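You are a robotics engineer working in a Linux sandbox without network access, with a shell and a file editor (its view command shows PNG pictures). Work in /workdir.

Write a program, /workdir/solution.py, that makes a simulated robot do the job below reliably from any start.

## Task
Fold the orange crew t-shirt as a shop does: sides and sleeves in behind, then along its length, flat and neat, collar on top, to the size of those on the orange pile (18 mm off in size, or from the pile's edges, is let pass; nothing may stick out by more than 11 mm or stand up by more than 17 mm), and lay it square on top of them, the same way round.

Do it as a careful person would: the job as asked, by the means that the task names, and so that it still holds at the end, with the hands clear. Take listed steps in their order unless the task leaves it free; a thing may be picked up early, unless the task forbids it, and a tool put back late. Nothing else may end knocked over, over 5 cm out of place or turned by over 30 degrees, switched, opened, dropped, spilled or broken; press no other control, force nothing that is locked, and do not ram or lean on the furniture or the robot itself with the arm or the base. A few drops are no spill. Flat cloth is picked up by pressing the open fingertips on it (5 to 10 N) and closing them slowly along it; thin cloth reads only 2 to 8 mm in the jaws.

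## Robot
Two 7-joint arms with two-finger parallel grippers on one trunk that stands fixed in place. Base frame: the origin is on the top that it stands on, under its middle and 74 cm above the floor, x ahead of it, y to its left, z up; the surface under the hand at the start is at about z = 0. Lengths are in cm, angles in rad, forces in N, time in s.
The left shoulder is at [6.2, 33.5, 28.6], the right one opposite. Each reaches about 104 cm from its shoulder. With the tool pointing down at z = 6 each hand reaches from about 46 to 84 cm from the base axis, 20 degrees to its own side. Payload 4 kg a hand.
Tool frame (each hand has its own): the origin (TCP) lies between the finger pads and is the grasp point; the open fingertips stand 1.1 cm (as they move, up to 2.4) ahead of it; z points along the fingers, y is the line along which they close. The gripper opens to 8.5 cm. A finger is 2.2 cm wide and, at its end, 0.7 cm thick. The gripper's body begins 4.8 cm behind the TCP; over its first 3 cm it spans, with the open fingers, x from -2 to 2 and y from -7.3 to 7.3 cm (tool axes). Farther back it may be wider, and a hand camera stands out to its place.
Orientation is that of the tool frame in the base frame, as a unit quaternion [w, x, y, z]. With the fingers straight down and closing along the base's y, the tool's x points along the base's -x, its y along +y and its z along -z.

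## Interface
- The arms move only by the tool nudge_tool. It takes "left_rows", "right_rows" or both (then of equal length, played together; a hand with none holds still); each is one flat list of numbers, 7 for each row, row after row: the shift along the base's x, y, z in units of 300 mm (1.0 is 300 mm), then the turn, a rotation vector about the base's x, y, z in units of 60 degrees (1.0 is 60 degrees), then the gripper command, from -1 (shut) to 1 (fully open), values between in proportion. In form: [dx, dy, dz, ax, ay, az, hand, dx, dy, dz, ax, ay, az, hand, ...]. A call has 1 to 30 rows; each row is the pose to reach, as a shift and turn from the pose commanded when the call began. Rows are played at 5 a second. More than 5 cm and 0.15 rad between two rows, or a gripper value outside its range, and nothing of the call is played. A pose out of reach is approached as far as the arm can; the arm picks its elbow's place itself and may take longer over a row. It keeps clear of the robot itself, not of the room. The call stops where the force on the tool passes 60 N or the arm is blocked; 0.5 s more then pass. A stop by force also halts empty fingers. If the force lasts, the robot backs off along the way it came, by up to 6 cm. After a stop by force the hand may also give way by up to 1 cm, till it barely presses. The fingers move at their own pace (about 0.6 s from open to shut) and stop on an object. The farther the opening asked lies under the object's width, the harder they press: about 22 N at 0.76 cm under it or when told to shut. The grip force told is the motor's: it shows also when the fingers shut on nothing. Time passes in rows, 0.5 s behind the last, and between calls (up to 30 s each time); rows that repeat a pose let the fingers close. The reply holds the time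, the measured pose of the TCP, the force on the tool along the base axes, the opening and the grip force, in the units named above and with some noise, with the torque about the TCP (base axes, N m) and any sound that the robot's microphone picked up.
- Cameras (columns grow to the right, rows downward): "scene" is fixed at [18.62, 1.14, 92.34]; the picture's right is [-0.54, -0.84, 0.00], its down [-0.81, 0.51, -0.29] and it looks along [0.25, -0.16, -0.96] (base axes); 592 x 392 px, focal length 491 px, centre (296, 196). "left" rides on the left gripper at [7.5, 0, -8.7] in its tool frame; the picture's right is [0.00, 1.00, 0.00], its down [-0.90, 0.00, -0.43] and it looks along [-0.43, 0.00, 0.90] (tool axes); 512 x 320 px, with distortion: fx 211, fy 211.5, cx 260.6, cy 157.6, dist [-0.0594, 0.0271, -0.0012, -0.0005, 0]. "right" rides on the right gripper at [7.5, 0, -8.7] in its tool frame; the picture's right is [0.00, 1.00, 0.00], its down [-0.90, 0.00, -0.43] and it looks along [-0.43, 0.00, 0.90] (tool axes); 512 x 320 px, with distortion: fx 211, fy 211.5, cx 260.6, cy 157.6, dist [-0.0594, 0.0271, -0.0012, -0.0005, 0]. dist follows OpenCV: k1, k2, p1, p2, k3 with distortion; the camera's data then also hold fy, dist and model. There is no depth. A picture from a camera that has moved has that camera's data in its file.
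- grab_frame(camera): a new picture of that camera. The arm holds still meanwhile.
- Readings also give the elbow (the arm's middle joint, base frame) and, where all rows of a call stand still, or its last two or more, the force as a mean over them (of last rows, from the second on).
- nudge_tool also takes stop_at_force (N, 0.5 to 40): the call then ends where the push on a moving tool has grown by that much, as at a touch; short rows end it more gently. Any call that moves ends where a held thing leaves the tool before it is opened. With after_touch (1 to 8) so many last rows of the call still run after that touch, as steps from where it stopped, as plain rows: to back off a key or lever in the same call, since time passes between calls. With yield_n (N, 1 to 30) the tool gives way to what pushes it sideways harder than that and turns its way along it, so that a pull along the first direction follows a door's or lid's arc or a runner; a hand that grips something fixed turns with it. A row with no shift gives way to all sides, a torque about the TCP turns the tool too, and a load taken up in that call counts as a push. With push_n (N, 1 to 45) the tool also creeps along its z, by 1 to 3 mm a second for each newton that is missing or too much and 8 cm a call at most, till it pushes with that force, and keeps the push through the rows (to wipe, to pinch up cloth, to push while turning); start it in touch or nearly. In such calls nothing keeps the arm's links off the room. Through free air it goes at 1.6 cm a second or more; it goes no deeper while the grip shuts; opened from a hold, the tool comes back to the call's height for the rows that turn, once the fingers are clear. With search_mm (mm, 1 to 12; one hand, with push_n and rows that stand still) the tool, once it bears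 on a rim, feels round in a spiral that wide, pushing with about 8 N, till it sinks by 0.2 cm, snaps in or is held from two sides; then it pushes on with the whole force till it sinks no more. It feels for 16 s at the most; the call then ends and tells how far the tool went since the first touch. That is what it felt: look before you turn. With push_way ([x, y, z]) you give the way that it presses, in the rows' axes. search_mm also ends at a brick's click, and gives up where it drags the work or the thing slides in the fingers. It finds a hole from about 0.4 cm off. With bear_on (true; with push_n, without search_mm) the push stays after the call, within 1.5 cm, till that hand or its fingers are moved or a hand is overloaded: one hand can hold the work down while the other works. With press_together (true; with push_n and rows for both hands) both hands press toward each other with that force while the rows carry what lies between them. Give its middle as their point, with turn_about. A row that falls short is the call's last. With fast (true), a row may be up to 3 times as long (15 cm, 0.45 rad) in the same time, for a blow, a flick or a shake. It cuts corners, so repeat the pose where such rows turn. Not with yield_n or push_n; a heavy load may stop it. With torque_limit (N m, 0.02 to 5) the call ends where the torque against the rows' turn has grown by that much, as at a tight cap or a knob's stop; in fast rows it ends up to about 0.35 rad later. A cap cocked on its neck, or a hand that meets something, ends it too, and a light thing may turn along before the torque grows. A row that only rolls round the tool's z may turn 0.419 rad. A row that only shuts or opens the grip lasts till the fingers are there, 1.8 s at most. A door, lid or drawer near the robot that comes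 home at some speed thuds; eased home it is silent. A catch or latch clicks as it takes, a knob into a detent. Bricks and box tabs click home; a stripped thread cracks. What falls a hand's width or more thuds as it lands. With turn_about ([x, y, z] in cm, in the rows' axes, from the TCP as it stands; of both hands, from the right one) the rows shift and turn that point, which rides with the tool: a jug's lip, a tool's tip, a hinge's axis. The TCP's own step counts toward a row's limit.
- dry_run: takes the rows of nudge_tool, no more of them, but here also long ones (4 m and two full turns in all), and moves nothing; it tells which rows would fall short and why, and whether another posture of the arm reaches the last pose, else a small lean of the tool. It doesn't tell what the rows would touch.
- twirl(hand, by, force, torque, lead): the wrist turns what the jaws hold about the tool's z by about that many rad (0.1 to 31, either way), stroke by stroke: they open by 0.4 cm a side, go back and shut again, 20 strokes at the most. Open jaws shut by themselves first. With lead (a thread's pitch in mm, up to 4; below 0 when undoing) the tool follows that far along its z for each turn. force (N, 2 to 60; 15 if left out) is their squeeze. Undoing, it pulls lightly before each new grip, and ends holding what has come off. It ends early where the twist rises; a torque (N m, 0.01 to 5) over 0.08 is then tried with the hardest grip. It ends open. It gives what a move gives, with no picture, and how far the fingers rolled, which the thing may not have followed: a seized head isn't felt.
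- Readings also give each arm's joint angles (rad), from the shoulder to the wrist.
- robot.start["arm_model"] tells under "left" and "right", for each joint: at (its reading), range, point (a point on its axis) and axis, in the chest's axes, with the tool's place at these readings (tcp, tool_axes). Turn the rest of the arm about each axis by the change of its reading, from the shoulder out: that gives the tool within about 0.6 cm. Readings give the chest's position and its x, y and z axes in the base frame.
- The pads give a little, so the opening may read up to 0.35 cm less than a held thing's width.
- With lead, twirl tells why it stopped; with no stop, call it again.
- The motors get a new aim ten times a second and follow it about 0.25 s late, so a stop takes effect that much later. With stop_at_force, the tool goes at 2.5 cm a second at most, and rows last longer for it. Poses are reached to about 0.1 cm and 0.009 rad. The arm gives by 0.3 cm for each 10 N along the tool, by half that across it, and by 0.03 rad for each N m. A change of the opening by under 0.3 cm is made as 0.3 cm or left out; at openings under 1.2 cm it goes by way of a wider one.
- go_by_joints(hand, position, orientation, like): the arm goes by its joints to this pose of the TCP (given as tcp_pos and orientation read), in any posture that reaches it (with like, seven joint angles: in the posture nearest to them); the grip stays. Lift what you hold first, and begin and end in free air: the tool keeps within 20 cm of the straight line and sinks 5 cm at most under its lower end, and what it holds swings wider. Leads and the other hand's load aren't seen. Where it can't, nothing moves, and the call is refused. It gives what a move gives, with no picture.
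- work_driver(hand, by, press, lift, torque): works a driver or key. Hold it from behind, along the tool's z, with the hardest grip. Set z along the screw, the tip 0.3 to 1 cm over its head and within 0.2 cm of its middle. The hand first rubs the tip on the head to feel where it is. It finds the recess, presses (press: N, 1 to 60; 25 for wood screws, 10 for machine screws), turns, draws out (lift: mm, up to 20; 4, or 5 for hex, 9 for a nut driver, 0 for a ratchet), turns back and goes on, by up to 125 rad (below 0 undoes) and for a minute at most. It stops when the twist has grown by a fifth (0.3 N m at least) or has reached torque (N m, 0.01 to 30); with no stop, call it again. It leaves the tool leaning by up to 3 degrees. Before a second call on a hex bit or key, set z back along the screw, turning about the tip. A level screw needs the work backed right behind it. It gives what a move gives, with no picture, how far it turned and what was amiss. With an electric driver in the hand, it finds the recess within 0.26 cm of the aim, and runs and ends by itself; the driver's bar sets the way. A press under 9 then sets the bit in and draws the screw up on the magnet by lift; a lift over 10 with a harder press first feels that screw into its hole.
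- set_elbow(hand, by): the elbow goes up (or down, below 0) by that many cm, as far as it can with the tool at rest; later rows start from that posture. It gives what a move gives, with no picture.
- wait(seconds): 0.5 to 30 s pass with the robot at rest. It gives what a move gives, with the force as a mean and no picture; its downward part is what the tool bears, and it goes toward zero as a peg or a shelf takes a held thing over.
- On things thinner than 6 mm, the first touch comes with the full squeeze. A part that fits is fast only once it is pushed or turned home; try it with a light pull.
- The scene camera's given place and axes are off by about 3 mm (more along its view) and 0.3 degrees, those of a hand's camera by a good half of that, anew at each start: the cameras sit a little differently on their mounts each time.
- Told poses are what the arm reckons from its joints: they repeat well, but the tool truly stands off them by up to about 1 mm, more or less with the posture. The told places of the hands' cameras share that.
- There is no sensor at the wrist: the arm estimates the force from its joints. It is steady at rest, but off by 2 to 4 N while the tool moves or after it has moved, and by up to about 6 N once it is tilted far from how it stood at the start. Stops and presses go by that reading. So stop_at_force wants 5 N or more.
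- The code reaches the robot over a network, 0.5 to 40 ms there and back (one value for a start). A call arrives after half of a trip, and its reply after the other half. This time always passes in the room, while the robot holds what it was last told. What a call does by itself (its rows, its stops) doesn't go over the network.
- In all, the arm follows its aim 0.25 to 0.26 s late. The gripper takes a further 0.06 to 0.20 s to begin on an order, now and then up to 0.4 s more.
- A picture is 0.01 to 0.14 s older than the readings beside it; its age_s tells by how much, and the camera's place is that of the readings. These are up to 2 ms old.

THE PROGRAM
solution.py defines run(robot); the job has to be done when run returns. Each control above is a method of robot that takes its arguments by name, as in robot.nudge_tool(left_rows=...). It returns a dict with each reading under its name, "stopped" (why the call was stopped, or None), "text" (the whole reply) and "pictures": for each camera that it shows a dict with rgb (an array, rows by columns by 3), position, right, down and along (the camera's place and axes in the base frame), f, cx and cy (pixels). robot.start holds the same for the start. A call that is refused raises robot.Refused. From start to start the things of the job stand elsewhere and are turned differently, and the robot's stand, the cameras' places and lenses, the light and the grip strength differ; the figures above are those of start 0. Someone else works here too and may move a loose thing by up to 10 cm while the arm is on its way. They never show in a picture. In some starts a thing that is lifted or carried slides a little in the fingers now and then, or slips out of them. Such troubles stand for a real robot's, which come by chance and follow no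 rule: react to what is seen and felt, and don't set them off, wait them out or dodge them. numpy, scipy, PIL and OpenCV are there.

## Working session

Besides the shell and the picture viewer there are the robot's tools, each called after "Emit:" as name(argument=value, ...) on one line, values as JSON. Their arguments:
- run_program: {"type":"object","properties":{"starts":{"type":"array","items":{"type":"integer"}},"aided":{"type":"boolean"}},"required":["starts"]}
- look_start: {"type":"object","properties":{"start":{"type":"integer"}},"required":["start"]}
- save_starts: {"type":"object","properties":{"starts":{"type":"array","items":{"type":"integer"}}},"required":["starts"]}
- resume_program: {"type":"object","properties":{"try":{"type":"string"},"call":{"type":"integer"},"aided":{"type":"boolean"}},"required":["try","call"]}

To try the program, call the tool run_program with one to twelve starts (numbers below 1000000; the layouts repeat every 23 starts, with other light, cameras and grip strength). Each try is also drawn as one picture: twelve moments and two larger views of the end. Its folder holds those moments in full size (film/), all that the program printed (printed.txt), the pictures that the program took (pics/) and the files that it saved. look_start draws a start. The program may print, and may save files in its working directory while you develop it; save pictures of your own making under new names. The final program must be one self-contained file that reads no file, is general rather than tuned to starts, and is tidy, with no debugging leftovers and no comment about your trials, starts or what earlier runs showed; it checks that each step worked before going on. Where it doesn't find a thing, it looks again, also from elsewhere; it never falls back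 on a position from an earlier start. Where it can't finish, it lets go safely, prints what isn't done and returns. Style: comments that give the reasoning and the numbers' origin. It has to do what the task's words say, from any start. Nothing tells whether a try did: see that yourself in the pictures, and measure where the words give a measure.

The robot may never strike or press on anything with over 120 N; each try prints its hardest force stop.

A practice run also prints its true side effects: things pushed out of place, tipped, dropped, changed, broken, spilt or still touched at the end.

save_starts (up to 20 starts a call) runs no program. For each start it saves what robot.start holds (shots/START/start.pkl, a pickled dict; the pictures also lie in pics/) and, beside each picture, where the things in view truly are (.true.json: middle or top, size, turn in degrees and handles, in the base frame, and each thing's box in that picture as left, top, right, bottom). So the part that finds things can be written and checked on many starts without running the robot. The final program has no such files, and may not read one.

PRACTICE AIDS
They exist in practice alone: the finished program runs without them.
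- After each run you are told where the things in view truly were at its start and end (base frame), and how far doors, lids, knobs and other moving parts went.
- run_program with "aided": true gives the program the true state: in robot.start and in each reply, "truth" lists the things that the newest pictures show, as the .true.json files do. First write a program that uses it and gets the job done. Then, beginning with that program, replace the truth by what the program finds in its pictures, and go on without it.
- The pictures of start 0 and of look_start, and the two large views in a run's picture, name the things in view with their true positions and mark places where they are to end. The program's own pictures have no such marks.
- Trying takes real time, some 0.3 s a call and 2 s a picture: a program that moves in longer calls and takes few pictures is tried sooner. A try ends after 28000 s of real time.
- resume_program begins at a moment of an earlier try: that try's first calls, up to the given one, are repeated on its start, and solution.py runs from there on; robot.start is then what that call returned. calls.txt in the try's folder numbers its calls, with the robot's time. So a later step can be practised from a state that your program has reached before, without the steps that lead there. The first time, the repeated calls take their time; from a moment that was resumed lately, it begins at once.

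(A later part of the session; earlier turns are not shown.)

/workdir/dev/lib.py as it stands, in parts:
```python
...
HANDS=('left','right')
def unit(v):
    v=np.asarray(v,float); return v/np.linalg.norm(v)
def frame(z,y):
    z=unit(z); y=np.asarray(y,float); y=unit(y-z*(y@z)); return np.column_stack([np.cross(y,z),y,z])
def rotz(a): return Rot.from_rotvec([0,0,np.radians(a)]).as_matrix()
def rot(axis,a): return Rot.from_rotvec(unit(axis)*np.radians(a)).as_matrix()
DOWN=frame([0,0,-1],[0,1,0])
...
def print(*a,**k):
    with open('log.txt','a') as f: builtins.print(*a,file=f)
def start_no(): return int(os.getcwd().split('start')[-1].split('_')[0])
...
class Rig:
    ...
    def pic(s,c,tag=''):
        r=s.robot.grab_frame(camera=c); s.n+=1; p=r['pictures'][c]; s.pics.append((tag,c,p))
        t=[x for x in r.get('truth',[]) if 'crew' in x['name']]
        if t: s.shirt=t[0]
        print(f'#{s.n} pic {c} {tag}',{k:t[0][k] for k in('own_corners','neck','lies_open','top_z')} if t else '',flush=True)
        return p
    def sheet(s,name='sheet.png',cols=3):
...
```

```bash
cd /workdir; cat > dev/cmp.py <<'E'
import sys,pickle,glob,numpy as np,cv2
# cmp.py RUN idx,idx,... [starts] : rows = starts, columns = pictures
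run=sys.argv[1]; idx=[int(i) for i in sys.argv[2].split(',')]
ds=sorted(glob.glob(f'/workdir/runs/{run}_*'),key=lambda d:int(d.split('start')[-1].split('_')[0]))
if len(sys.argv)>3 and sys.argv[3]!='all': ds=[d for d in ds if d.split('start')[-1].split('_')[0] in sys.argv[3].split(',')]
cols=int(sys.argv[4]) if len(sys.argv)>4 else len(idx)
W=min(512,1800//cols); H=W*5//8
ims=[]
for d in ds:
    try: P=pickle.load(open(d+'/pics.pkl','rb'))
    except Exception: continue
    for i in idx:
        if -len(P)<=i<len(P):
            tag,c,p=P[i]; im=cv2.resize(p['rgb'],(W,H),interpolation=cv2.INTER_AREA)
            cv2.putText(im,d.split('start')[-1]+f' {i} '+tag,(3,14),0,.5,(0,255,255),2)
        else: im=np.zeros((H,W,3),'u1')
        ims.append(im)
while len(ims)%cols: ims.append(np.zeros_like(ims[0]))
cv2.imwrite('/workdir/dev/v.png',np.vstack([np.hstack(ims[i:i+cols]) for i in range(0,len(ims),cols)])[:,:,::-1])
E
python3 dev/cmp.py 006 3,4 23,46,92,115,138,207,230,253 4; for s in 23 46 69 92 115 138 253; do echo $s; grep -v pic runs/006_start$s/log.txt | sed -n 3,6p | cut -c1-150; grep 'pic right' runs/006_start$s/log.txt | sed -n 2p; done
```

```text
23
#2 down t=6.2 real=7 l:[32.6, 0.6, 2.7] F[0.8, 1.5, 10.1] o3.96 
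#3 close t=8.6 real=19 l:[32.6, 0.5, 2.9] F[0.2, 1.3, 6.5] o0.21 
#5 lift t=11.8 real=29 l:[38.0, -0.0, 62.1] F[-0.3, -0.2, 2.2] o0.21 
#8 shake t=16.8 real=32 l:[38.0, 0.0, 62.0] F[-0.4, -1.0, 0.8] o0.21 
#9 pic right  {'own_corners': [[41.2, -3.3, 11.1], [41.6, -4.5, 11.5], [38.7, -8.2, 34.2], [38.2, 1.1, 35.4]], 'neck': [39.1, -0.8, 60.9], 'lies_open': 0.09, 'top_z': 61.4}
46
#2 down t=5.7 real=8 l:[32.6, 0.5, 3.0] F[-0.2, 0.2, 9.8] o3.08 
#3 close t=12.3 real=57 l:[32.6, 0.5, 2.9] F[0.7, -1.8, 4.7] o0.2 
#5 lift t=16.0 real=35 l:[38.0, -0.0, 62.0] F[-1.4, -0.7, -1.4] o0.2 
#8 shake t=21.0 real=34 l:[38.0, 0.0, 62.0] F[-0.2, 0.0, -1.8] o0.2 
#9 pic right  {'own_corners': [[41.0, 0.8, 8.8], [40.3, -4.3, 10.8], [37.0, -4.4, 34.9], [36.7, -4.3, 32.0]], 'neck': [39.4, -1.3, 60.2], 'lies_open': 0.09, 'top_z': 61.0}
69
#2 down t=5.7 real=7 l:[32.5, 0.6, 2.8] F[-1.6, 0.1, 8.7] o3.0 
#3 close t=7.8 real=18 l:[32.5, 0.7, 2.8] F[-1.1, -0.3, 4.3] o0.0 
#5 lift t=11.1 real=17 l:[38.0, -0.0, 62.0] F[-0.5, -1.2, -0.6] o0.0 
#8 shake t=16.1 real=6 l:[38.0, 0.0, 62.0] F[-1.0, -3.1, -0.3] o0.0 
#9 pic right  {'own_corners': [[50.2, -3.7, 0.2], [43.4, 1.2, 0.3], [43.1, 7.0, 0.1], [48.0, -10.6, 0.1]], 'neck': [32.3, 0.2, 0.9], 'lies_open': 0.18, 'top_z': 8.7}
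92
#2 down t=6.2 real=16 l:[32.8, 0.4, 2.6] F[1.4, 0.4, 6.9] o5.36 
#3 close t=7.4 real=13 l:[32.6, 0.4, 2.9] F[2.5, -0.3, 6.5] o2.24 
#5 lift t=10.9 real=34 l:[38.0, 0.0, 62.0] F[0.8, 0.8, -4.7] o0.24 
#8 shake t=15.8 real=32 l:[38.0, 0.0, 62.0] F[1.1, 2.2, -1.4] o0.24 
#9 pic right  {'own_corners': [[44.2, -4.2, 17.5], [34.6, -2.5, 20.5], [43.8, -5.6, 40.7], [37.2, -4.4, 32.7]], 'neck': [44.7, 2.5, 50.2], 'lies_open': 0.12, 'top_z': 61.8}
115
#2 down t=4.6 real=9 l:[32.6, 0.7, 2.5] F[-0.5, 1.0, 9.1] o5.15 
#3 close t=5.8 real=13 l:[32.6, 0.7, 2.9] F[-0.2, 2.1, 9.9] o0.31 
#5 lift t=8.9 real=33 l:[38.1, 0.1, 62.0] F[2.2, -1.4, 0.0] o0.29 
#8 shake t=13.8 real=39 l:[38.1, 0.1, 62.0] F[2.3, -1.7, -0.2] o0.29 
#9 pic right  {'own_corners': [[46.7, -4.6, 19.5], [44.1, -7.0, 21.8], [45.2, 6.8, 40.9], [37.9, -1.8, 36.6]], 'neck': [39.1, -0.9, 60.6], 'lies_open': 0.09, 'top_z': 62.2}
138
#2 down t=6.2 real=9 l:[48.0, -10.4, 2.9] F[-0.5, -0.4, 9.0] o3.96 
#3 close t=9.2 real=34 l:[48.0, -10.3, 2.9] F[0.3, -0.8, 6.0] o0.53 
#5 lift t=12.7 real=41 l:[38.0, 0.1, 62.1] F[1.4, -0.6, -2.4] o0.53 
#8 shake t=17.6 real=44 l:[38.0, 0.0, 62.0] F[1.1, -2.7, -2.5] o0.53 
#9 pic right  {'own_corners': [[33.3, 0.6, 32.6], [45.8, -1.5, 14.0], [42.0, -4.3, 14.2], [39.1, -1.5, 59.8]], 'neck': [32.8, -0.7, 35.6], 'lies_open': 0.1, 'top_z': 63.5}
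253
#2 down t=5.7 real=11 l:[38.0, 7.8, 2.5] F[-1.2, 0.2, 6.8] o5.19 
#3 close t=7.1 real=15 l:[38.0, 7.9, 2.7] F[1.2, -0.4, 2.0] o0.28 
#5 lift t=10.2 real=32 l:[38.0, -0.0, 62.0] F[-1.7, 1.2, -3.1] o0.24 
#8 shake t=15.2 real=37 l:[38.0, 0.0, 62.0] F[1.5, 2.3, -1.5] o0.24 
#9 pic right  {'own_corners': [[38.1, -0.3, 12.0], [39.5, 1.3, 29.3], [38.5, -3.7, 59.2], [34.9, -3.0, 12.7]], 'neck': [45.9, 2.4, 34.4], 'lies_open': 0.1, 'top_z': 62.7}
```

View /workdir/dev/v.png

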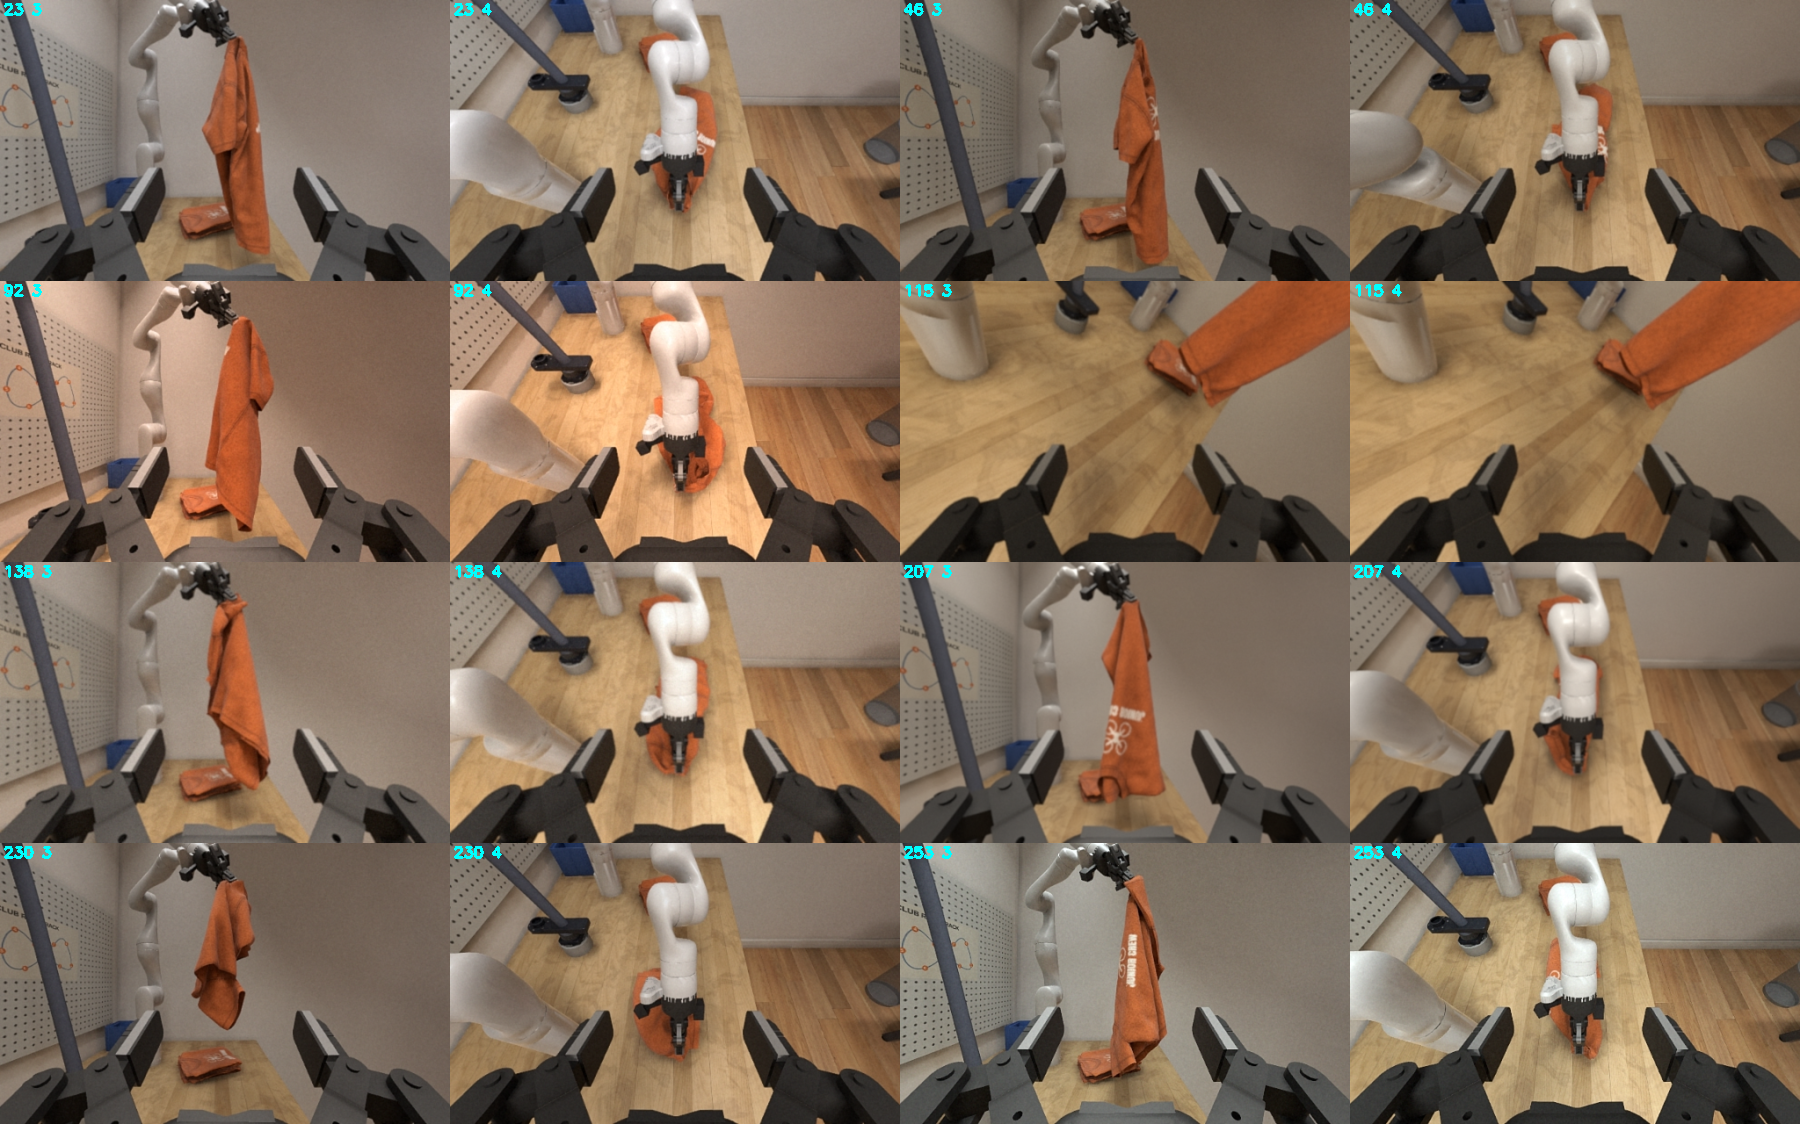

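```bash
cd /workdir; cat > dev/kin.py <<'E'
import numpy as np
from scipy.spatial.transform import Rotation as Rot
def turn(axis,a):
    x,y,z=axis; K=np.array([[0,-z,y],[z,0,-x],[-y,x,0]])
    return np.eye(3)+np.sin(a)*K+(1-np.cos(a))*K@K
class Arm:
    def __init__(s,start,h):
        m=start['arm_model'][h]; c=np.array(start['chest position'])
        s.at=np.array(m['at']); s.lo,s.hi=np.array(m['range']).T
        s.pt=np.array(m['point'])+c; s.ax=np.array(m['axis']); s.ax/=np.linalg.norm(s.ax,axis=1)[:,None]
        s.tcp=np.array(m['tcp'])+c; s.R0=Rot.from_matrix(np.array(m['tool_axes']).T).as_matrix()
    def fk(s,q):
        R=np.eye(3); t=np.zeros(3); P=[];A=[]
        for i in range(7):
            p=R@s.pt[i]+t; P.append(p); A.append(R@s.ax[i])
            R=R@turn(s.ax[i],q[i]-s.at[i]); t=p-R@s.pt[i]
        return R@s.tcp+t,R@s.R0,np.array(P),np.array(A)
    def step(s,q,p,R,it=4):
        q=q.copy()
        for _ in range(it):
            pp,RR,P,A=s.fk(q)
            e=np.r_[(p-pp)/100,Rot.from_matrix(R@RR.T).as_rotvec()*.3]
            J=np.vstack([np.cross(A,pp-P).T/100,A.T*.3])
            q+=J.T@np.linalg.solve(J@J.T+1e-4*np.eye(6),e)
            q=np.clip(q,s.lo,s.hi)
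        return q
E
cat > solution.py <<'E'
import sys; sys.path.insert(0,'/workdir/dev')
from lib import *
def run(robot):
    g=Rig(robot); print('clock',time.ctime()); g.rec=[robot.start]
    try: body(g)
    finally: g.sheet(); pickle.dump(g.rec,open('rec.pkl','wb')); print('clock',time.ctime())
def pose(h,p,tilt,roll,az=None):
    s=np.array([6,33 if h=='left' else -33,0]); d=np.array(p,float)-s; d[2]=0; d=unit(d)
    if az is not None: d=rotz(az)@[1,0,0]
    z=d*np.sin(np.radians(tilt))-np.array([0,0,np.cos(np.radians(tilt))])
    R=frame(z,np.cross(d,[0,0,1]))
    return np.array(p,float),rot(z,roll)@R
def body(g):
    def go(**k):
        g.go(k); g.rec.append(g.r)
    go(left=([42,33,40],rotz(-90)@DOWN),right=([42,-33,40],rotz(-90)@DOWN))
    go(left=pose('left',[42,33,45],10,0),right=pose('right',[42,-33,45],10,0))
    g.pic('scene');g.pic('left');g.pic('right')
    go(left=pose('left',[30,50,55],25,0,45),right=pose('right',[25,-10,55],25,0,30))
    g.pic('scene');g.pic('left');g.pic('right')
    go(left=pose('left',[25,10,58],25,0,0),right=pose('right',[30,-50,55],25,0,-20))
    g.pic('scene');g.pic('left');g.pic('right')
    go(left=pose('left',[60,45,55],25,0),right=pose('right',[50,-10,55],25,0,0))
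    g.pic('scene');g.pic('left');g.pic('right')
    go(left=pose('left',[30,60,45],25,0),right=pose('right',[30,-60,45],25,0))
    g.pic('scene');g.pic('left');g.pic('right')
    rs=np.random.RandomState(start_no())
    for i in range(10):
        h=HANDS[i//5]; sg=1 if h=='left' else -1
        p=[rs.uniform(25,55),sg*rs.uniform(-25,20),rs.uniform(18,55)]
        if i%5==4: p=[30,60*sg,45]
        go(**{h:pose(h,p,rs.uniform(0,30)+max(0,p[2]-35),rs.uniform(-70,70))})
E
```

```text
(no output)
```

Emit:
run_program(starts=[2,3,4,5,6,8,10,14])

```text
start 2: the program ran to its end; ended at 24 s after 31 calls; force stops 0; side effects: none; picture: runs/007_start2/film.png
truly, at the start (base frame, cm): orange crew t-shirt middle [51.8, 32.3, 3.0], its own corners (two of the hem, then the upper outer ends) [[55.1, 25.0, 0.2], [54.7, 33.3, 0.5], [59.2, 36.8, 0.1], [48.4, 22.4, 0.1]], the middle of its top edge [47.4, 41.5, 0.9], 18% lying open
truly, at the end (base frame, cm): orange crew t-shirt middle [51.8, 32.3, 3.0], its own corners (two of the hem, then the upper outer ends) [[55.1, 25.0, 0.2], [54.7, 33.3, 0.5], [59.2, 36.8, 0.1], [48.4, 22.4, 0.1]], the middle of its top edge [47.4, 41.5, 0.9], 18% lying open

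start 3: the program ran to its end; ended at 38 s after 31 calls; force stops 0; side effects: none; picture: runs/007_start3/film.png
truly, at the start (base frame, cm): orange crew t-shirt middle [27.2, -7.8, 3.0], its own corners (two of the hem, then the upper outer ends) [[35.0, -9.6, 0.2], [28.2, -4.9, 0.5], [28.0, 0.8, 0.1], [33.1, -16.5, 0.1]], the middle of its top edge [17.2, -5.8, 0.9], 18% lying open; folded orange t-shirt middle [31.2, 30.0, 3.1], turned 95.0 degrees
truly, at the end (base frame, cm): orange crew t-shirt middle [27.2, -7.8, 3.0], its own corners (two of the hem, then the upper outer ends) [[35.0, -9.6, 0.2], [28.2, -4.9, 0.5], [28.0, 0.8, 0.1], [33.1, -16.5, 0.1]], the middle of its top edge [17.2, -5.8, 0.9], 18% lying open

start 4: the program ran to its end; ended at 27 s after 31 calls; force stops 0; side effects: none; picture: runs/007_start4/film.png
truly, at the start (base frame, cm): orange crew t-shirt middle [19.6, -3.7, 3.0], its own corners (two of the hem, then the upper outer ends) [[24.4, -10.1, 0.2], [22.2, -2.1, 0.5], [25.8, 2.3, 0.1], [18.4, -14.1, 0.1]], the middle of its top edge [13.3, 4.3, 0.9], 18% lying open; folded orange t-shirt middle [46.7, 35.0, 3.1], turned 63.0 degrees; folded orange t-shirt middle [45.1, 34.7, 1.0], turned 61.0 degrees
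truly, at the end (base frame, cm): orange crew t-shirt middle [19.6, -3.7, 3.0], its own corners (two of the hem, then the upper outer ends) [[24.4, -10.1, 0.2], [22.2, -2.1, 0.5], [25.8, 2.3, 0.1], [18.4, -14.1, 0.1]], the middle of its top edge [13.3, 4.3, 0.9], 18% lying open; folded orange t-shirt middle [46.7, 35.0, 3.1], turned 63.0 degrees; folded orange t-shirt middle [45.1, 34.7, 1.0], turned 61.0 degrees

start 5: the program ran to its end; ended at 54 s after 31 calls; force stops 0; side effects: none; picture: runs/007_start5/film.png
truly, at the start (base frame, cm): orange crew t-shirt middle [55.5, 28.2, 3.0], its own corners (two of the hem, then the upper outer ends) [[56.4, 20.2, 0.2], [58.6, 28.2, 0.5], [63.9, 30.2, 0.1], [49.2, 19.8, 0.1]], the middle of its top edge [54.2, 38.3, 0.9], 18% lying open; folded orange t-shirt middle [74.5, 50.3, 3.1], turned 56.0 degrees; folded orange t-shirt middle [72.8, 50.1, 1.0], turned 54.0 degrees
truly, at the end (base frame, cm): orange crew t-shirt middle [55.5, 28.2, 3.0], its own corners (two of the hem, then the upper outer ends) [[56.4, 20.2, 0.2], [58.6, 28.2, 0.5], [63.9, 30.2, 0.1], [49.2, 19.8, 0.1]], the middle of its top edge [54.2, 38.3, 0.9], 18% lying open

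start 6: the program ran to its end; ended at 26 s after 31 calls; force stops 0; side effects: none; picture: runs/007_start6/film.png
truly, at the start (base frame, cm): orange crew t-shirt middle [27.4, -27.3, 3.0], its own corners (two of the hem, then the upper outer ends) [[35.4, -26.3, 0.2], [27.4, -24.2, 0.5], [25.4, -18.9, 0.1], [35.8, -33.6, 0.1]], the middle of its top edge [17.3, -28.7, 0.9], 18% lying open; folded orange t-shirt middle [28.4, 20.9, 3.1], turned 94.0 degrees
truly, at the end (base frame, cm): orange crew t-shirt middle [27.4, -27.3, 3.0], its own corners (two of the hem, then the upper outer ends) [[35.4, -26.3, 0.2], [27.4, -24.2, 0.5], [25.4, -18.9, 0.1], [35.8, -33.6, 0.1]], the middle of its top edge [17.3, -28.7, 0.9], 18% lying open; folded orange t-shirt middle [28.4, 20.9, 3.1], turned 94.0 degrees

start 8: the program ran to its end; ended at 47 s after 31 calls; force stops 0; side effects: none; picture: runs/007_start8/film.png
truly, at the start (base frame, cm): orange crew t-shirt middle [17.5, 57.6, 3.0], its own corners (two of the hem, then the upper outer ends) [[25.4, 56.3, 0.2], [18.3, 60.6, 0.5], [17.9, 66.2, 0.1], [23.8, 49.2, 0.1]], the middle of its top edge [7.4, 59.1, 0.9], 18% lying open
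truly, at the end (base frame, cm): orange crew t-shirt middle [17.5, 57.6, 3.0], its own corners (two of the hem, then the upper outer ends) [[25.4, 56.3, 0.2], [18.3, 60.6, 0.5], [17.9, 66.2, 0.1], [23.8, 49.2, 0.1]], the middle of its top edge [7.4, 59.1, 0.9], 18% lying open

start 10: the program ran to its end; ended at 42 s after 31 calls; force stops 0; side effects: none; picture: runs/007_start10/film.png
truly, at the start (base frame, cm): orange crew t-shirt middle [38.3, 12.0, 3.0], its own corners (two of the hem, then the upper outer ends) [[43.2, 5.6, 0.2], [40.9, 13.6, 0.5], [44.5, 18.0, 0.1], [37.2, 1.5, 0.1]], the middle of its top edge [32.0, 20.0, 0.9], 18% lying open; folded orange t-shirt middle [69.5, 47.1, 3.1], turned 78.0 degrees; folded orange t-shirt middle [68.5, 46.8, 1.0], turned 75.0 degrees
truly, at the end (base frame, cm): orange crew t-shirt middle [38.3, 12.0, 3.0], its own corners (two of the hem, then the upper outer ends) [[43.2, 5.6, 0.2], [40.9, 13.6, 0.5], [44.5, 18.0, 0.1], [37.2, 1.5, 0.1]], the middle of its top edge [32.0, 20.0, 0.9], 18% lying open

start 14: the program ran to its end; ended at 52 s after 31 calls; force stops 0; side effects: none; picture: runs/007_start14/film.png
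truly, at the start (base frame, cm): orange crew t-shirt middle [39.8, 39.5, 3.0], its own corners (two of the hem, then the upper outer ends) [[47.7, 38.3, 0.2], [40.6, 42.5, 0.5], [40.0, 48.1, 0.1], [46.3, 31.3, 0.1]], the middle of its top edge [29.7, 40.8, 0.9], 18% lying open; folded orange t-shirt middle [35.8, 67.7, 3.1], turned 107.0 degrees; folded orange t-shirt middle [34.9, 66.4, 1.0], turned 105.0 degrees
truly, at the end (base frame, cm): orange crew t-shirt middle [39.8, 39.5, 3.0], its own corners (two of the hem, then the upper outer ends) [[47.7, 38.3, 0.2], [40.6, 42.5, 0.5], [40.0, 48.1, 0.1], [46.3, 31.3, 0.1]], the middle of its top edge [29.7, 40.8, 0.9], 18% lying open; folded orange t-shirt middle [35.8, 67.7, 3.1], turned 107.0 degrees; folded orange t-shirt middle [34.9, 66.4, 1.0], turned 105.0 degrees
```

```bash
cd /workdir; grep -h -E 'ERR|stopped' runs/007*/log.txt | cut -c1-330 | head -20; cat > dev/t1.py <<'E'
import sys,pickle,glob; sys.path.insert(0,'dev')
from kin import *
np.set_printoptions(precision=2,suppress=True,linewidth=200)
def mp(r,h):
    q=r[h+'_orientation']; return np.array(r[h+'_tcp_pos']),Rot.from_quat(q[1:]+q[:1]).as_matrix()
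for d in ['runs/007_start3','runs/007_start4']:
    rec=pickle.load(open(d+'/rec.pkl','rb'))
    for h in('left','right'):
        A=Arm(rec[0],h)
        for a,b in zip(rec,rec[1:]):
            p0,R0=mp(a,h);p1,R1=mp(b,h)
            if np.linalg.norm(p0-p1)<.5: continue
            q=np.array(a[h+'_joint angles']); rv=Rot.from_matrix(R1@R0.T).as_rotvec()
            for f in np.linspace(0,1,15)[1:]: q=A.step(q,p0+(p1-p0)*f,Rot.from_rotvec(rv*f).as_matrix()@R0)
            qt=np.array(b[h+'_joint angles'])
            print(h[0],p1.round(),qt,(q-qt)[[0,2]],round(b['time']-a['time'],1))
E
python3 dev/t1.py; python3 dev/cmp.py 007 4,5,7,8 3,4,5,8 4
```

```text
#10  t=8.9 real=1 l:[30.2, 48.1, 54.8] F[-1.2, 0.4, -0.7] o8.53 ERR 38.5 0.76 q[0.433, -0.351, 0.393, 1.405, 0.445, 1.735, -0.649] r:[25.4, -12.0, 55.0] F[0.8, -1.5, 0.7] o8.53 ERR 38.2 0.83 q[-0.433, -0.464, -0.583, 1.37, -0.386, 1.717, 0.18] stopped in row 2 (left hand): the arm was blocked (upper arm on something outside); th
#22  t=16.7 real=1 l:[30.9, 56.0, 44.8] F[-1.8, 0.4, -1.0] o8.53 ERR 81.9 1.70 q[0.262, -0.37, 0.593, 1.724, 0.389, 1.326, -0.442] stopped in row 3 (left hand): the arm was blocked (upper arm on something outside); the commanded pose is now the measured one
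#23  t=18.4 real=1 l:[31.0, 52.9, 44.6] F[0.3, -1.1, -0.3] o8.53 ERR 69.0 0.93 q[0.176, -0.36, 0.464, 1.744, 0.349, 1.344, -0.45] stopped in row 3 (left hand): the arm was blocked; the commanded pose is now the measured one
#26  t=25.9 real=1 l:[37.9, 28.1, 34.3] F[1.3, -0.7, -1.2] o8.53 ERR 34.6 1.24 q[0.602, -0.346, 0.206, 2.143, 0.344, 0.864, -0.26] stopped in row 8 (left hand): the arm was blocked (upper arm on something outside); the commanded pose is now the measured one
#28  t=42.2 real=3 r:[47.5, 15.1, 44.9] F[-0.4, 0.4, -1.3] o8.53 ERR 7.4 0.20 q[0.871, 0.86, 0.464, 0.042, -0.45, 2.025, -0.344] 
#1  t=2.1 real=2 l:[40.6, 35.0, 38.4] F[0.6, 0.1, -1.1] o8.53 ERR 2.9 0.62 q[2.217, -0.925, 0.962, 1.557, 0.836, 2.049, 3.056] r:[40.5, -21.9, 36.2] F[-0.7, -0.6, -1.7] o8.53 ERR 11.8 0.52 q[0.536, 0.11, 0.265, 1.566, -0.033, 1.464, 1.824] 
#2  t=2.9 real=1 l:[40.6, 35.0, 38.4] F[0.5, 0.0, -0.9] o8.53 ERR 7.0 2.19 q[2.218, -0.925, 0.962, 1.557, 0.836, 2.051, 3.063] r:[40.6, -22.6, 36.8] F[0.6, -0.2, -1.9] o8.53 ERR 13.3 1.97 q[0.527, 0.105, 0.281, 1.555, -0.038, 1.478, 1.721] 
#6  t=3.6 real=1 l:[40.4, 35.0, 38.4] F[0.7, -0.3, 0.1] o8.53 ERR 24.7 1.46 q[2.215, -0.925, 0.958, 1.564, 0.833, 2.047, 3.06] r:[39.2, -21.4, 38.4] F[0.3, -2.4, -2.1] o8.53 ERR 24.7 1.36 q[0.552, 0.056, 0.271, 1.557, -0.051, 1.494, 1.557] 
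#10  t=4.4 real=1 l:[40.2, 34.7, 38.5] F[0.8, -0.1, -0.1] o8.53 ERR 35.0 2.19 q[2.217, -0.918, 0.949, 1.574, 0.834, 2.046, 3.063] r:[38.6, -23.2, 39.5] F[1.1, 0.2, -2.1] o8.53 ERR 32.2 2.06 q[0.527, 0.003, 0.291, 1.58, -0.056, 1.492, 1.466] 
#14  t=5.2 real=1 l:[40.2, 34.7, 38.4] F[0.8, 0.0, -0.2] o8.53 ERR 27.8 1.98 q[2.217, -0.92, 0.949, 1.574, 0.833, 2.046, 3.063] r:[39.4, -22.3, 40.5] F[0.2, -1.4, -1.0] o8.53 ERR 21.8 1.61 q[0.531, 0.01, 0.284, 1.543, -0.066, 1.497, 1.347] 
#18  t=6.0 real=1 l:[40.1, 34.8, 38.4] F[0.7, 0.0, -0.4] o8.53 ERR 28.0 1.38 q[2.215, -0.92, 0.948, 1.576, 0.831, 2.046, 3.061] r:[38.9, -24.5, 40.7] F[2.0, 0.8, -1.1] o8.53 ERR 36.9 2.29 q[0.506, -0.044, 0.3, 1.59, -0.049, 1.468, 1.251] 
#22  t=6.8 real=1 l:[40.0, 33.8, 38.3] F[0.8, -0.3, -0.6] o8.53 ERR 57.7 2.99 q[2.244, -0.925, 0.932, 1.593, 0.84, 2.049, 3.06] 
#23  t=7.5 real=1 l:[39.9, 32.8, 38.3] F[0.0, -0.4, -0.9] o8.53 ERR 48.9 2.55 q[2.265, -0.923, 0.929, 1.602, 0.838, 2.04, 3.07] 
#24  t=8.2 real=1 l:[39.9, 31.9, 37.7] F[0.0, -0.8, -0.4] o8.53 ERR 36.4 2.01 q[2.309, -0.944, 0.911, 1.625, 0.855, 2.053, 3.061] 
#25  t=8.9 real=1 l:[39.9, 31.6, 37.8] F[0.0, -0.9, -0.8] o8.53 ERR 20.2 1.48 q[2.309, -0.944, 0.906, 1.63, 0.859, 2.046, 3.063] 
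#26  t=9.6 real=1 l:[39.7, 31.8, 37.7] F[0.6, -1.1, -0.3] o8.53 ERR 30.7 0.33 q[2.304, -0.946, 0.901, 1.635, 0.855, 2.046, 3.061] 
#1  t=3.3 real=2 l:[43.0, 25.4, 39.1] F[-1.1, 0.5, -1.0] o8.51 ERR 7.7 0.46 q[-0.55, 0.904, -2.054, 1.401, 0.904, 2.049, 3.06] r:[43.4, -31.2, 36.8] F[-0.5, -0.3, -0.8] o8.51 ERR 3.9 0.38 q[-0.646, 0.236, -0.885, 1.484, 0.182, 1.506, 1.719] 
#2  t=4.0 real=1 l:[42.9, 25.4, 39.1] F[-0.7, 0.6, -1.1] o8.51 ERR 9.7 2.03 q[-0.55, 0.904, -2.056, 1.405, 0.902, 2.049, 3.065] r:[43.3, -31.4, 37.4] F[-0.7, 0.5, -1.9] o8.51 ERR 7.9 1.84 q[-0.646, 0.218, -0.859, 1.477, 0.159, 1.511, 1.625] 
#6  t=4.7 real=1 l:[42.8, 25.4, 39.1] F[-0.6, 0.7, -1.0] o8.51 ERR 32.0 1.30 q[-0.552, 0.904, -2.056, 1.408, 0.901, 2.049, 3.063] r:[41.5, -29.2, 39.1] F[-0.4, -1.6, 0.7] o8.51 ERR 29.9 1.23 q[-0.672, 0.138, -0.85, 1.492, 0.059, 1.52, 1.532] 
#10  t=5.5 real=1 l:[42.7, 25.3, 39.1] F[-0.9, 0.1, -1.2] o8.51 ERR 30.1 2.04 q[-0.548, 0.899, -2.058, 1.417, 0.904, 2.047, 3.063] r:[40.7, -30.6, 40.2] F[0.1, 0.4, 0.0] o8.51 ERR 26.7 1.93 q[-0.74, 0.075, -0.806, 1.508, -0.009, 1.517, 1.508] 
l [43. 25. 39.] [-0.55  0.9  -2.05  1.4   0.9   2.05  3.06] [-0.04  0.08] 3.3
l [41.  7. 29.] [-0.26  0.38 -1.21  1.76  0.49  1.02  0.51] [-0.   -0.01] 4.6
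l [ 52. -19.  26.] [ 0.84  1.18 -0.63  0.04  0.62  1.9  -0.13] [-0.01 -0.02] 2.6
l [26. -4. 42.] [ 0.09  0.15 -1.16  1.46  0.19  1.34  0.3 ] [-0.01 -0.02] 3.7
l [ 40. -21.  40.] [ 0.89  0.79 -0.68  0.47  0.61  1.76 -0.35] [-0.01 -0.05] 2.6
l [31. 59. 46.] [-0.44 -0.08  0.31  1.48  0.07  1.49 -0.02] [-0.05 -0.05] 4.3
r [ 43. -31.  37.] [-0.65  0.24 -0.89  1.48  0.18  1.51  1.72] [-0. -0.] 3.3
r [ 43. -31.  37.] [-0.65  0.22 -0.86  1.48  0.16  1.51  1.62] [-0. -0.] 0.7
r [ 41. -29.  39.] [-0.67  0.14 -0.85  1.49  0.06  1.52  1.53] [-0. -0.] 0.7
r [ 41. -31.  40.] [-0.74  0.07 -0.81  1.51 -0.01  1.52  1.51] [-0. -0.] 0.8
r [ 41. -29.  41.] [-0.71  0.07 -0.81  1.48 -0.02  1.52  1.37] [-0.   -0.01] 0.9
r [ 41. -31.  41.] [-0.77  0.01 -0.75  1.51 -0.07  1.5   1.35] [-0. -0.] 0.7
r [ 45. -32.  42.] [-0.73  0.19 -0.74  1.35 -0.07  1.57  1.16] [0. 0.] 2.6
r [53. 10. 27.] [ 0.93  0.62  0.31  1.16 -0.16  1.12 -1.06] [-0.37 -0.72] 3.1
r [54. -5. 51.] [ 0.66  0.09  0.17  1.35 -0.04  0.98  0.33] [0.02 0.02] 2.5
r [28. -5. 39.] [ 0.82 -0.07 -0.08  1.71 -0.02  1.26  0.7 ] [0.03 0.03] 2.1
r [37.  4. 28.] [ 0.84  0.34 -0.03  1.55  0.01  1.11  0.1 ] [0.01 0.02] 1.5
r [ 30. -60.  45.] [ 0.31 -0.25  0.87  1.58  0.27  1.41 -0.16] [0. 0.] 3.4
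l [43. 27. 37.] [-0.6   0.95 -2.1   1.48  0.92  2.04  3.06] [-0.04  0.07] 2.8
l [42. 26. 37.] [-0.56  0.96 -2.13  1.52  0.95  2.05  3.06] [-0.    0.01] 0.7
l [ 43. -19.  33.] [ 0.85  1.01 -1.01  0.28  0.9   1.95  1.24] [-0.01 -0.06] 3.6
l [33. 41. 42.] [-1.15  0.61 -2.27  1.8   0.9   2.05  3.06] [ 0.04 -0.01] 3.4
r [ 44. -32.  37.] [-0.64  0.26 -0.87  1.45  0.2   1.53  1.74] [-0. -0.] 2.8
r [ 44. -32.  38.] [-0.65  0.24 -0.85  1.45  0.17  1.52  1.64] [-0. -0.] 0.7
r [ 42. -30.  39.] [-0.67  0.16 -0.84  1.46  0.07  1.53  1.55] [-0. -0.] 0.8
r [ 41. -31.  40.] [-0.74  0.09 -0.8   1.48  0.    1.53  1.52] [-0. -0.] 0.7
r [ 42. -30.  42.] [-0.7   0.1  -0.8   1.45 -0.01  1.54  1.36] [-0. -0.] 0.8
r [ 41. -32.  42.] [-0.76  0.04 -0.75  1.49 -0.06  1.51  1.34] [-0. -0.] 0.8
r [27. -2. 24.] [-0.83 -0.28 -1.5   2.14 -0.57  0.71  0.86] [ 0.   -0.02] 2.3
r [ 41. -17.  37.] [-1.71 -0.29 -1.75  1.53 -0.33  1.46  1.23] [-0.   -0.01] 1.7
r [41.  1. 42.] [-1.53 -0.54 -1.57  1.32 -0.73  1.52  0.22] [-0.   -0.01] 1.9
r [37. -3. 46.] [-1.35 -0.32 -1.59  1.29 -0.45  1.55  0.73] [0.   0.02] 1.5
r [ 30. -60.  45.] [-1.35 -0.23 -0.34  1.68 -0.15  1.22 -0.14] [0.02 0.01] 4.0
```

View /workdir/dev/v.png

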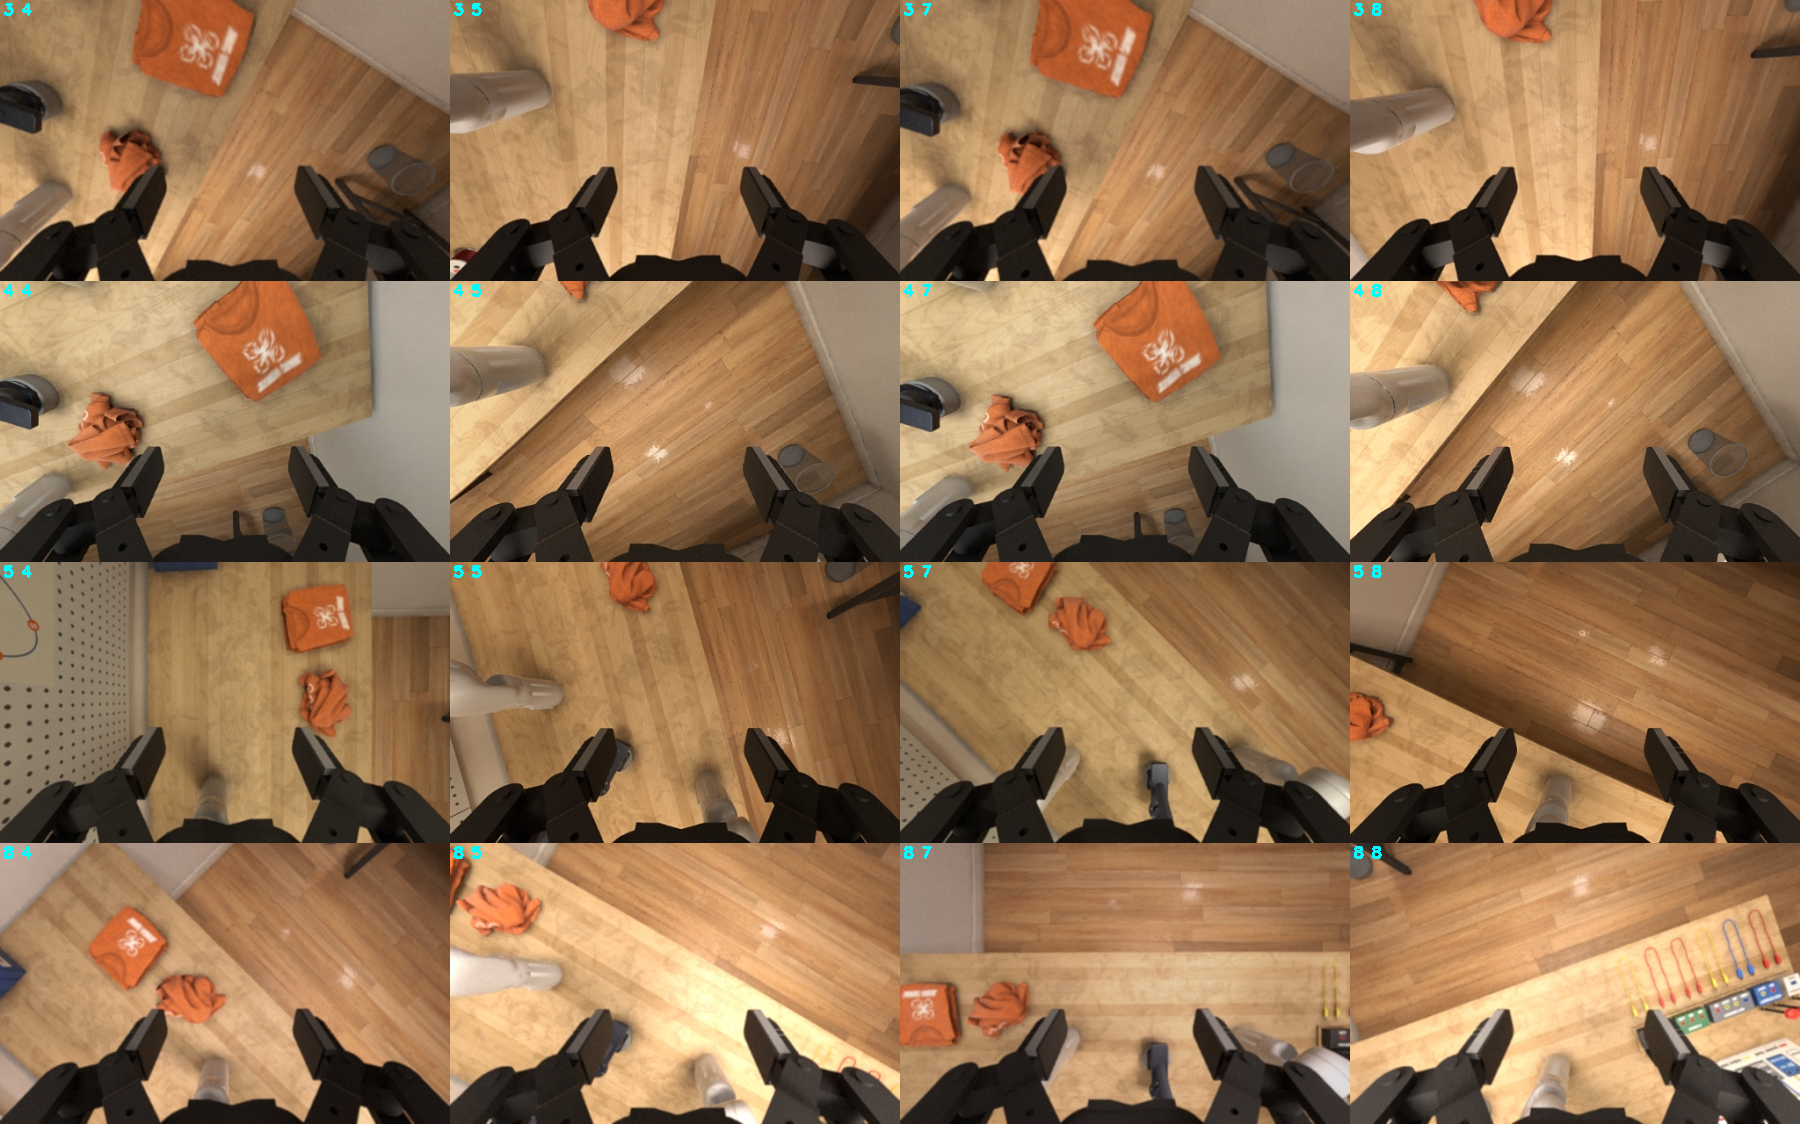

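```bash
cd /workdir; cat > dev/t2.py <<'E'
import sys,pickle,glob; sys.path.insert(0,'dev')
from kin import *; from geo import *
np.set_printoptions(precision=2,suppress=True,linewidth=200)
st=pickle.load(open('shots/0/start.pkl','rb'))
for h in('left','right'):
    A=Arm(st,h); p,R,P,Ax=A.fk(np.zeros(7)); print(p,R.round(2).tolist()); print(np.c_[P,Ax])
print([ (np.round(pickle.load(open(f'shots/{s}/start.pkl','rb'))['left_joint angles'][6],1).item(),np.round(pickle.load(open(f'shots/{s}/start.pkl','rb'))['right_joint angles'][6],1).item()) for s in range(23)])
print([pickle.load(open(f'shots/{s}/start.pkl','rb'))['pictures']['left']['f'] for s in range(23)])
ims=[]
for f,i in [('007_start3',4),('007_start4',4),('007_start5',7),('007_start8',7),('005_start0',2),('005_start19',0)]:
    p=pickle.load(open(f'runs/{f}/pics.pkl','rb'))[i][2]
    a=cv2.GaussianBlur(p['rgb'].astype('f4'),(0,0),.8)+4
    s=np.log(a[...,0]/a[...,1])
    ims.append(cv2.applyColorMap(np.clip(s*255,0,255).astype('u1'),cv2.COLORMAP_TURBO))
bar=cv2.applyColorMap(np.tile(np.linspace(0,255,1536).astype('u1'),(16,1)),cv2.COLORMAP_TURBO)
for k in range(10): bar[:,int(k*153.6)]=255
cv2.imwrite('dev/v.png',np.vstack([np.hstack(ims[:3]),np.hstack(ims[3:]),bar]))
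E
python3 dev/t2.py; grep -l blocked runs/007*/log.txt
```

```text
[  5.98  32.89 133.04] [[-1.0, 0.0, 0.0], [-0.0, -1.0, -0.0], [0.0, -0.0, 1.0]]
[[  5.98  33.01  15.74   0.     0.    -1.  ]
 [  5.98  33.54  28.57   0.     1.     0.  ]
 [  5.97  34.18  49.61   0.     0.     1.  ]
 [  5.98  33.55  70.65   0.     1.    -0.  ]
 [  5.98  32.91  91.49   0.     0.     1.  ]
 [  5.99  32.89 102.09  -0.     1.     0.  ]
 [  5.99  32.88 118.83   0.    -0.     1.  ]]
[  5.98 -32.85 133.04] [[-1.0, -0.0, 0.0], [0.0, -1.0, -0.0], [0.0, -0.0, 1.0]]
[[  5.98 -32.99  15.74   0.     0.     1.  ]
 [  5.98 -33.52  28.57  -0.     1.     0.  ]
 [  5.98 -34.16  49.61  -0.     0.    -1.  ]
 [  5.98 -33.52  70.65  -0.     1.     0.  ]
 [  5.98 -32.88  91.5   -0.     0.    -1.  ]
 [  5.99 -32.87 102.09  -0.     1.     0.  ]
 [  5.99 -32.85 118.83  -0.     0.    -1.  ]]
[(2.4, 2.5), (2.4, -2.7), (2.6, 2.3), (2.5, 2.5), (2.4, 2.6), (-2.6, 2.3), (2.4, -2.4), (-2.6, 2.4), (-2.5, 2.3), (-2.5, 2.4), (-2.6, 2.7), (-2.6, 2.3), (2.4, 2.7), (-2.6, 2.3), (-2.4, 2.3), (2.6, 2.4), (-2.5, 2.3), (-2.4, 2.3), (2.4, -2.6), (2.4, 2.5), (-2.6, 2.4), (2.5, 2.4), (-2.5, 2.4)]
[211.0, 211.0, 211.0, 211.0, 211.0, 211.0, 211.0, 211.0, 211.0, 211.0, 211.0, 211.0, 211.0, 211.0, 211.0, 211.0, 211.0, 211.0, 211.0, 211.0, 211.0, 211.0, 211.0]
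runs/007_start10/log.txt
runs/007_start3/log.txt
runs/007_start6/log.txt
```

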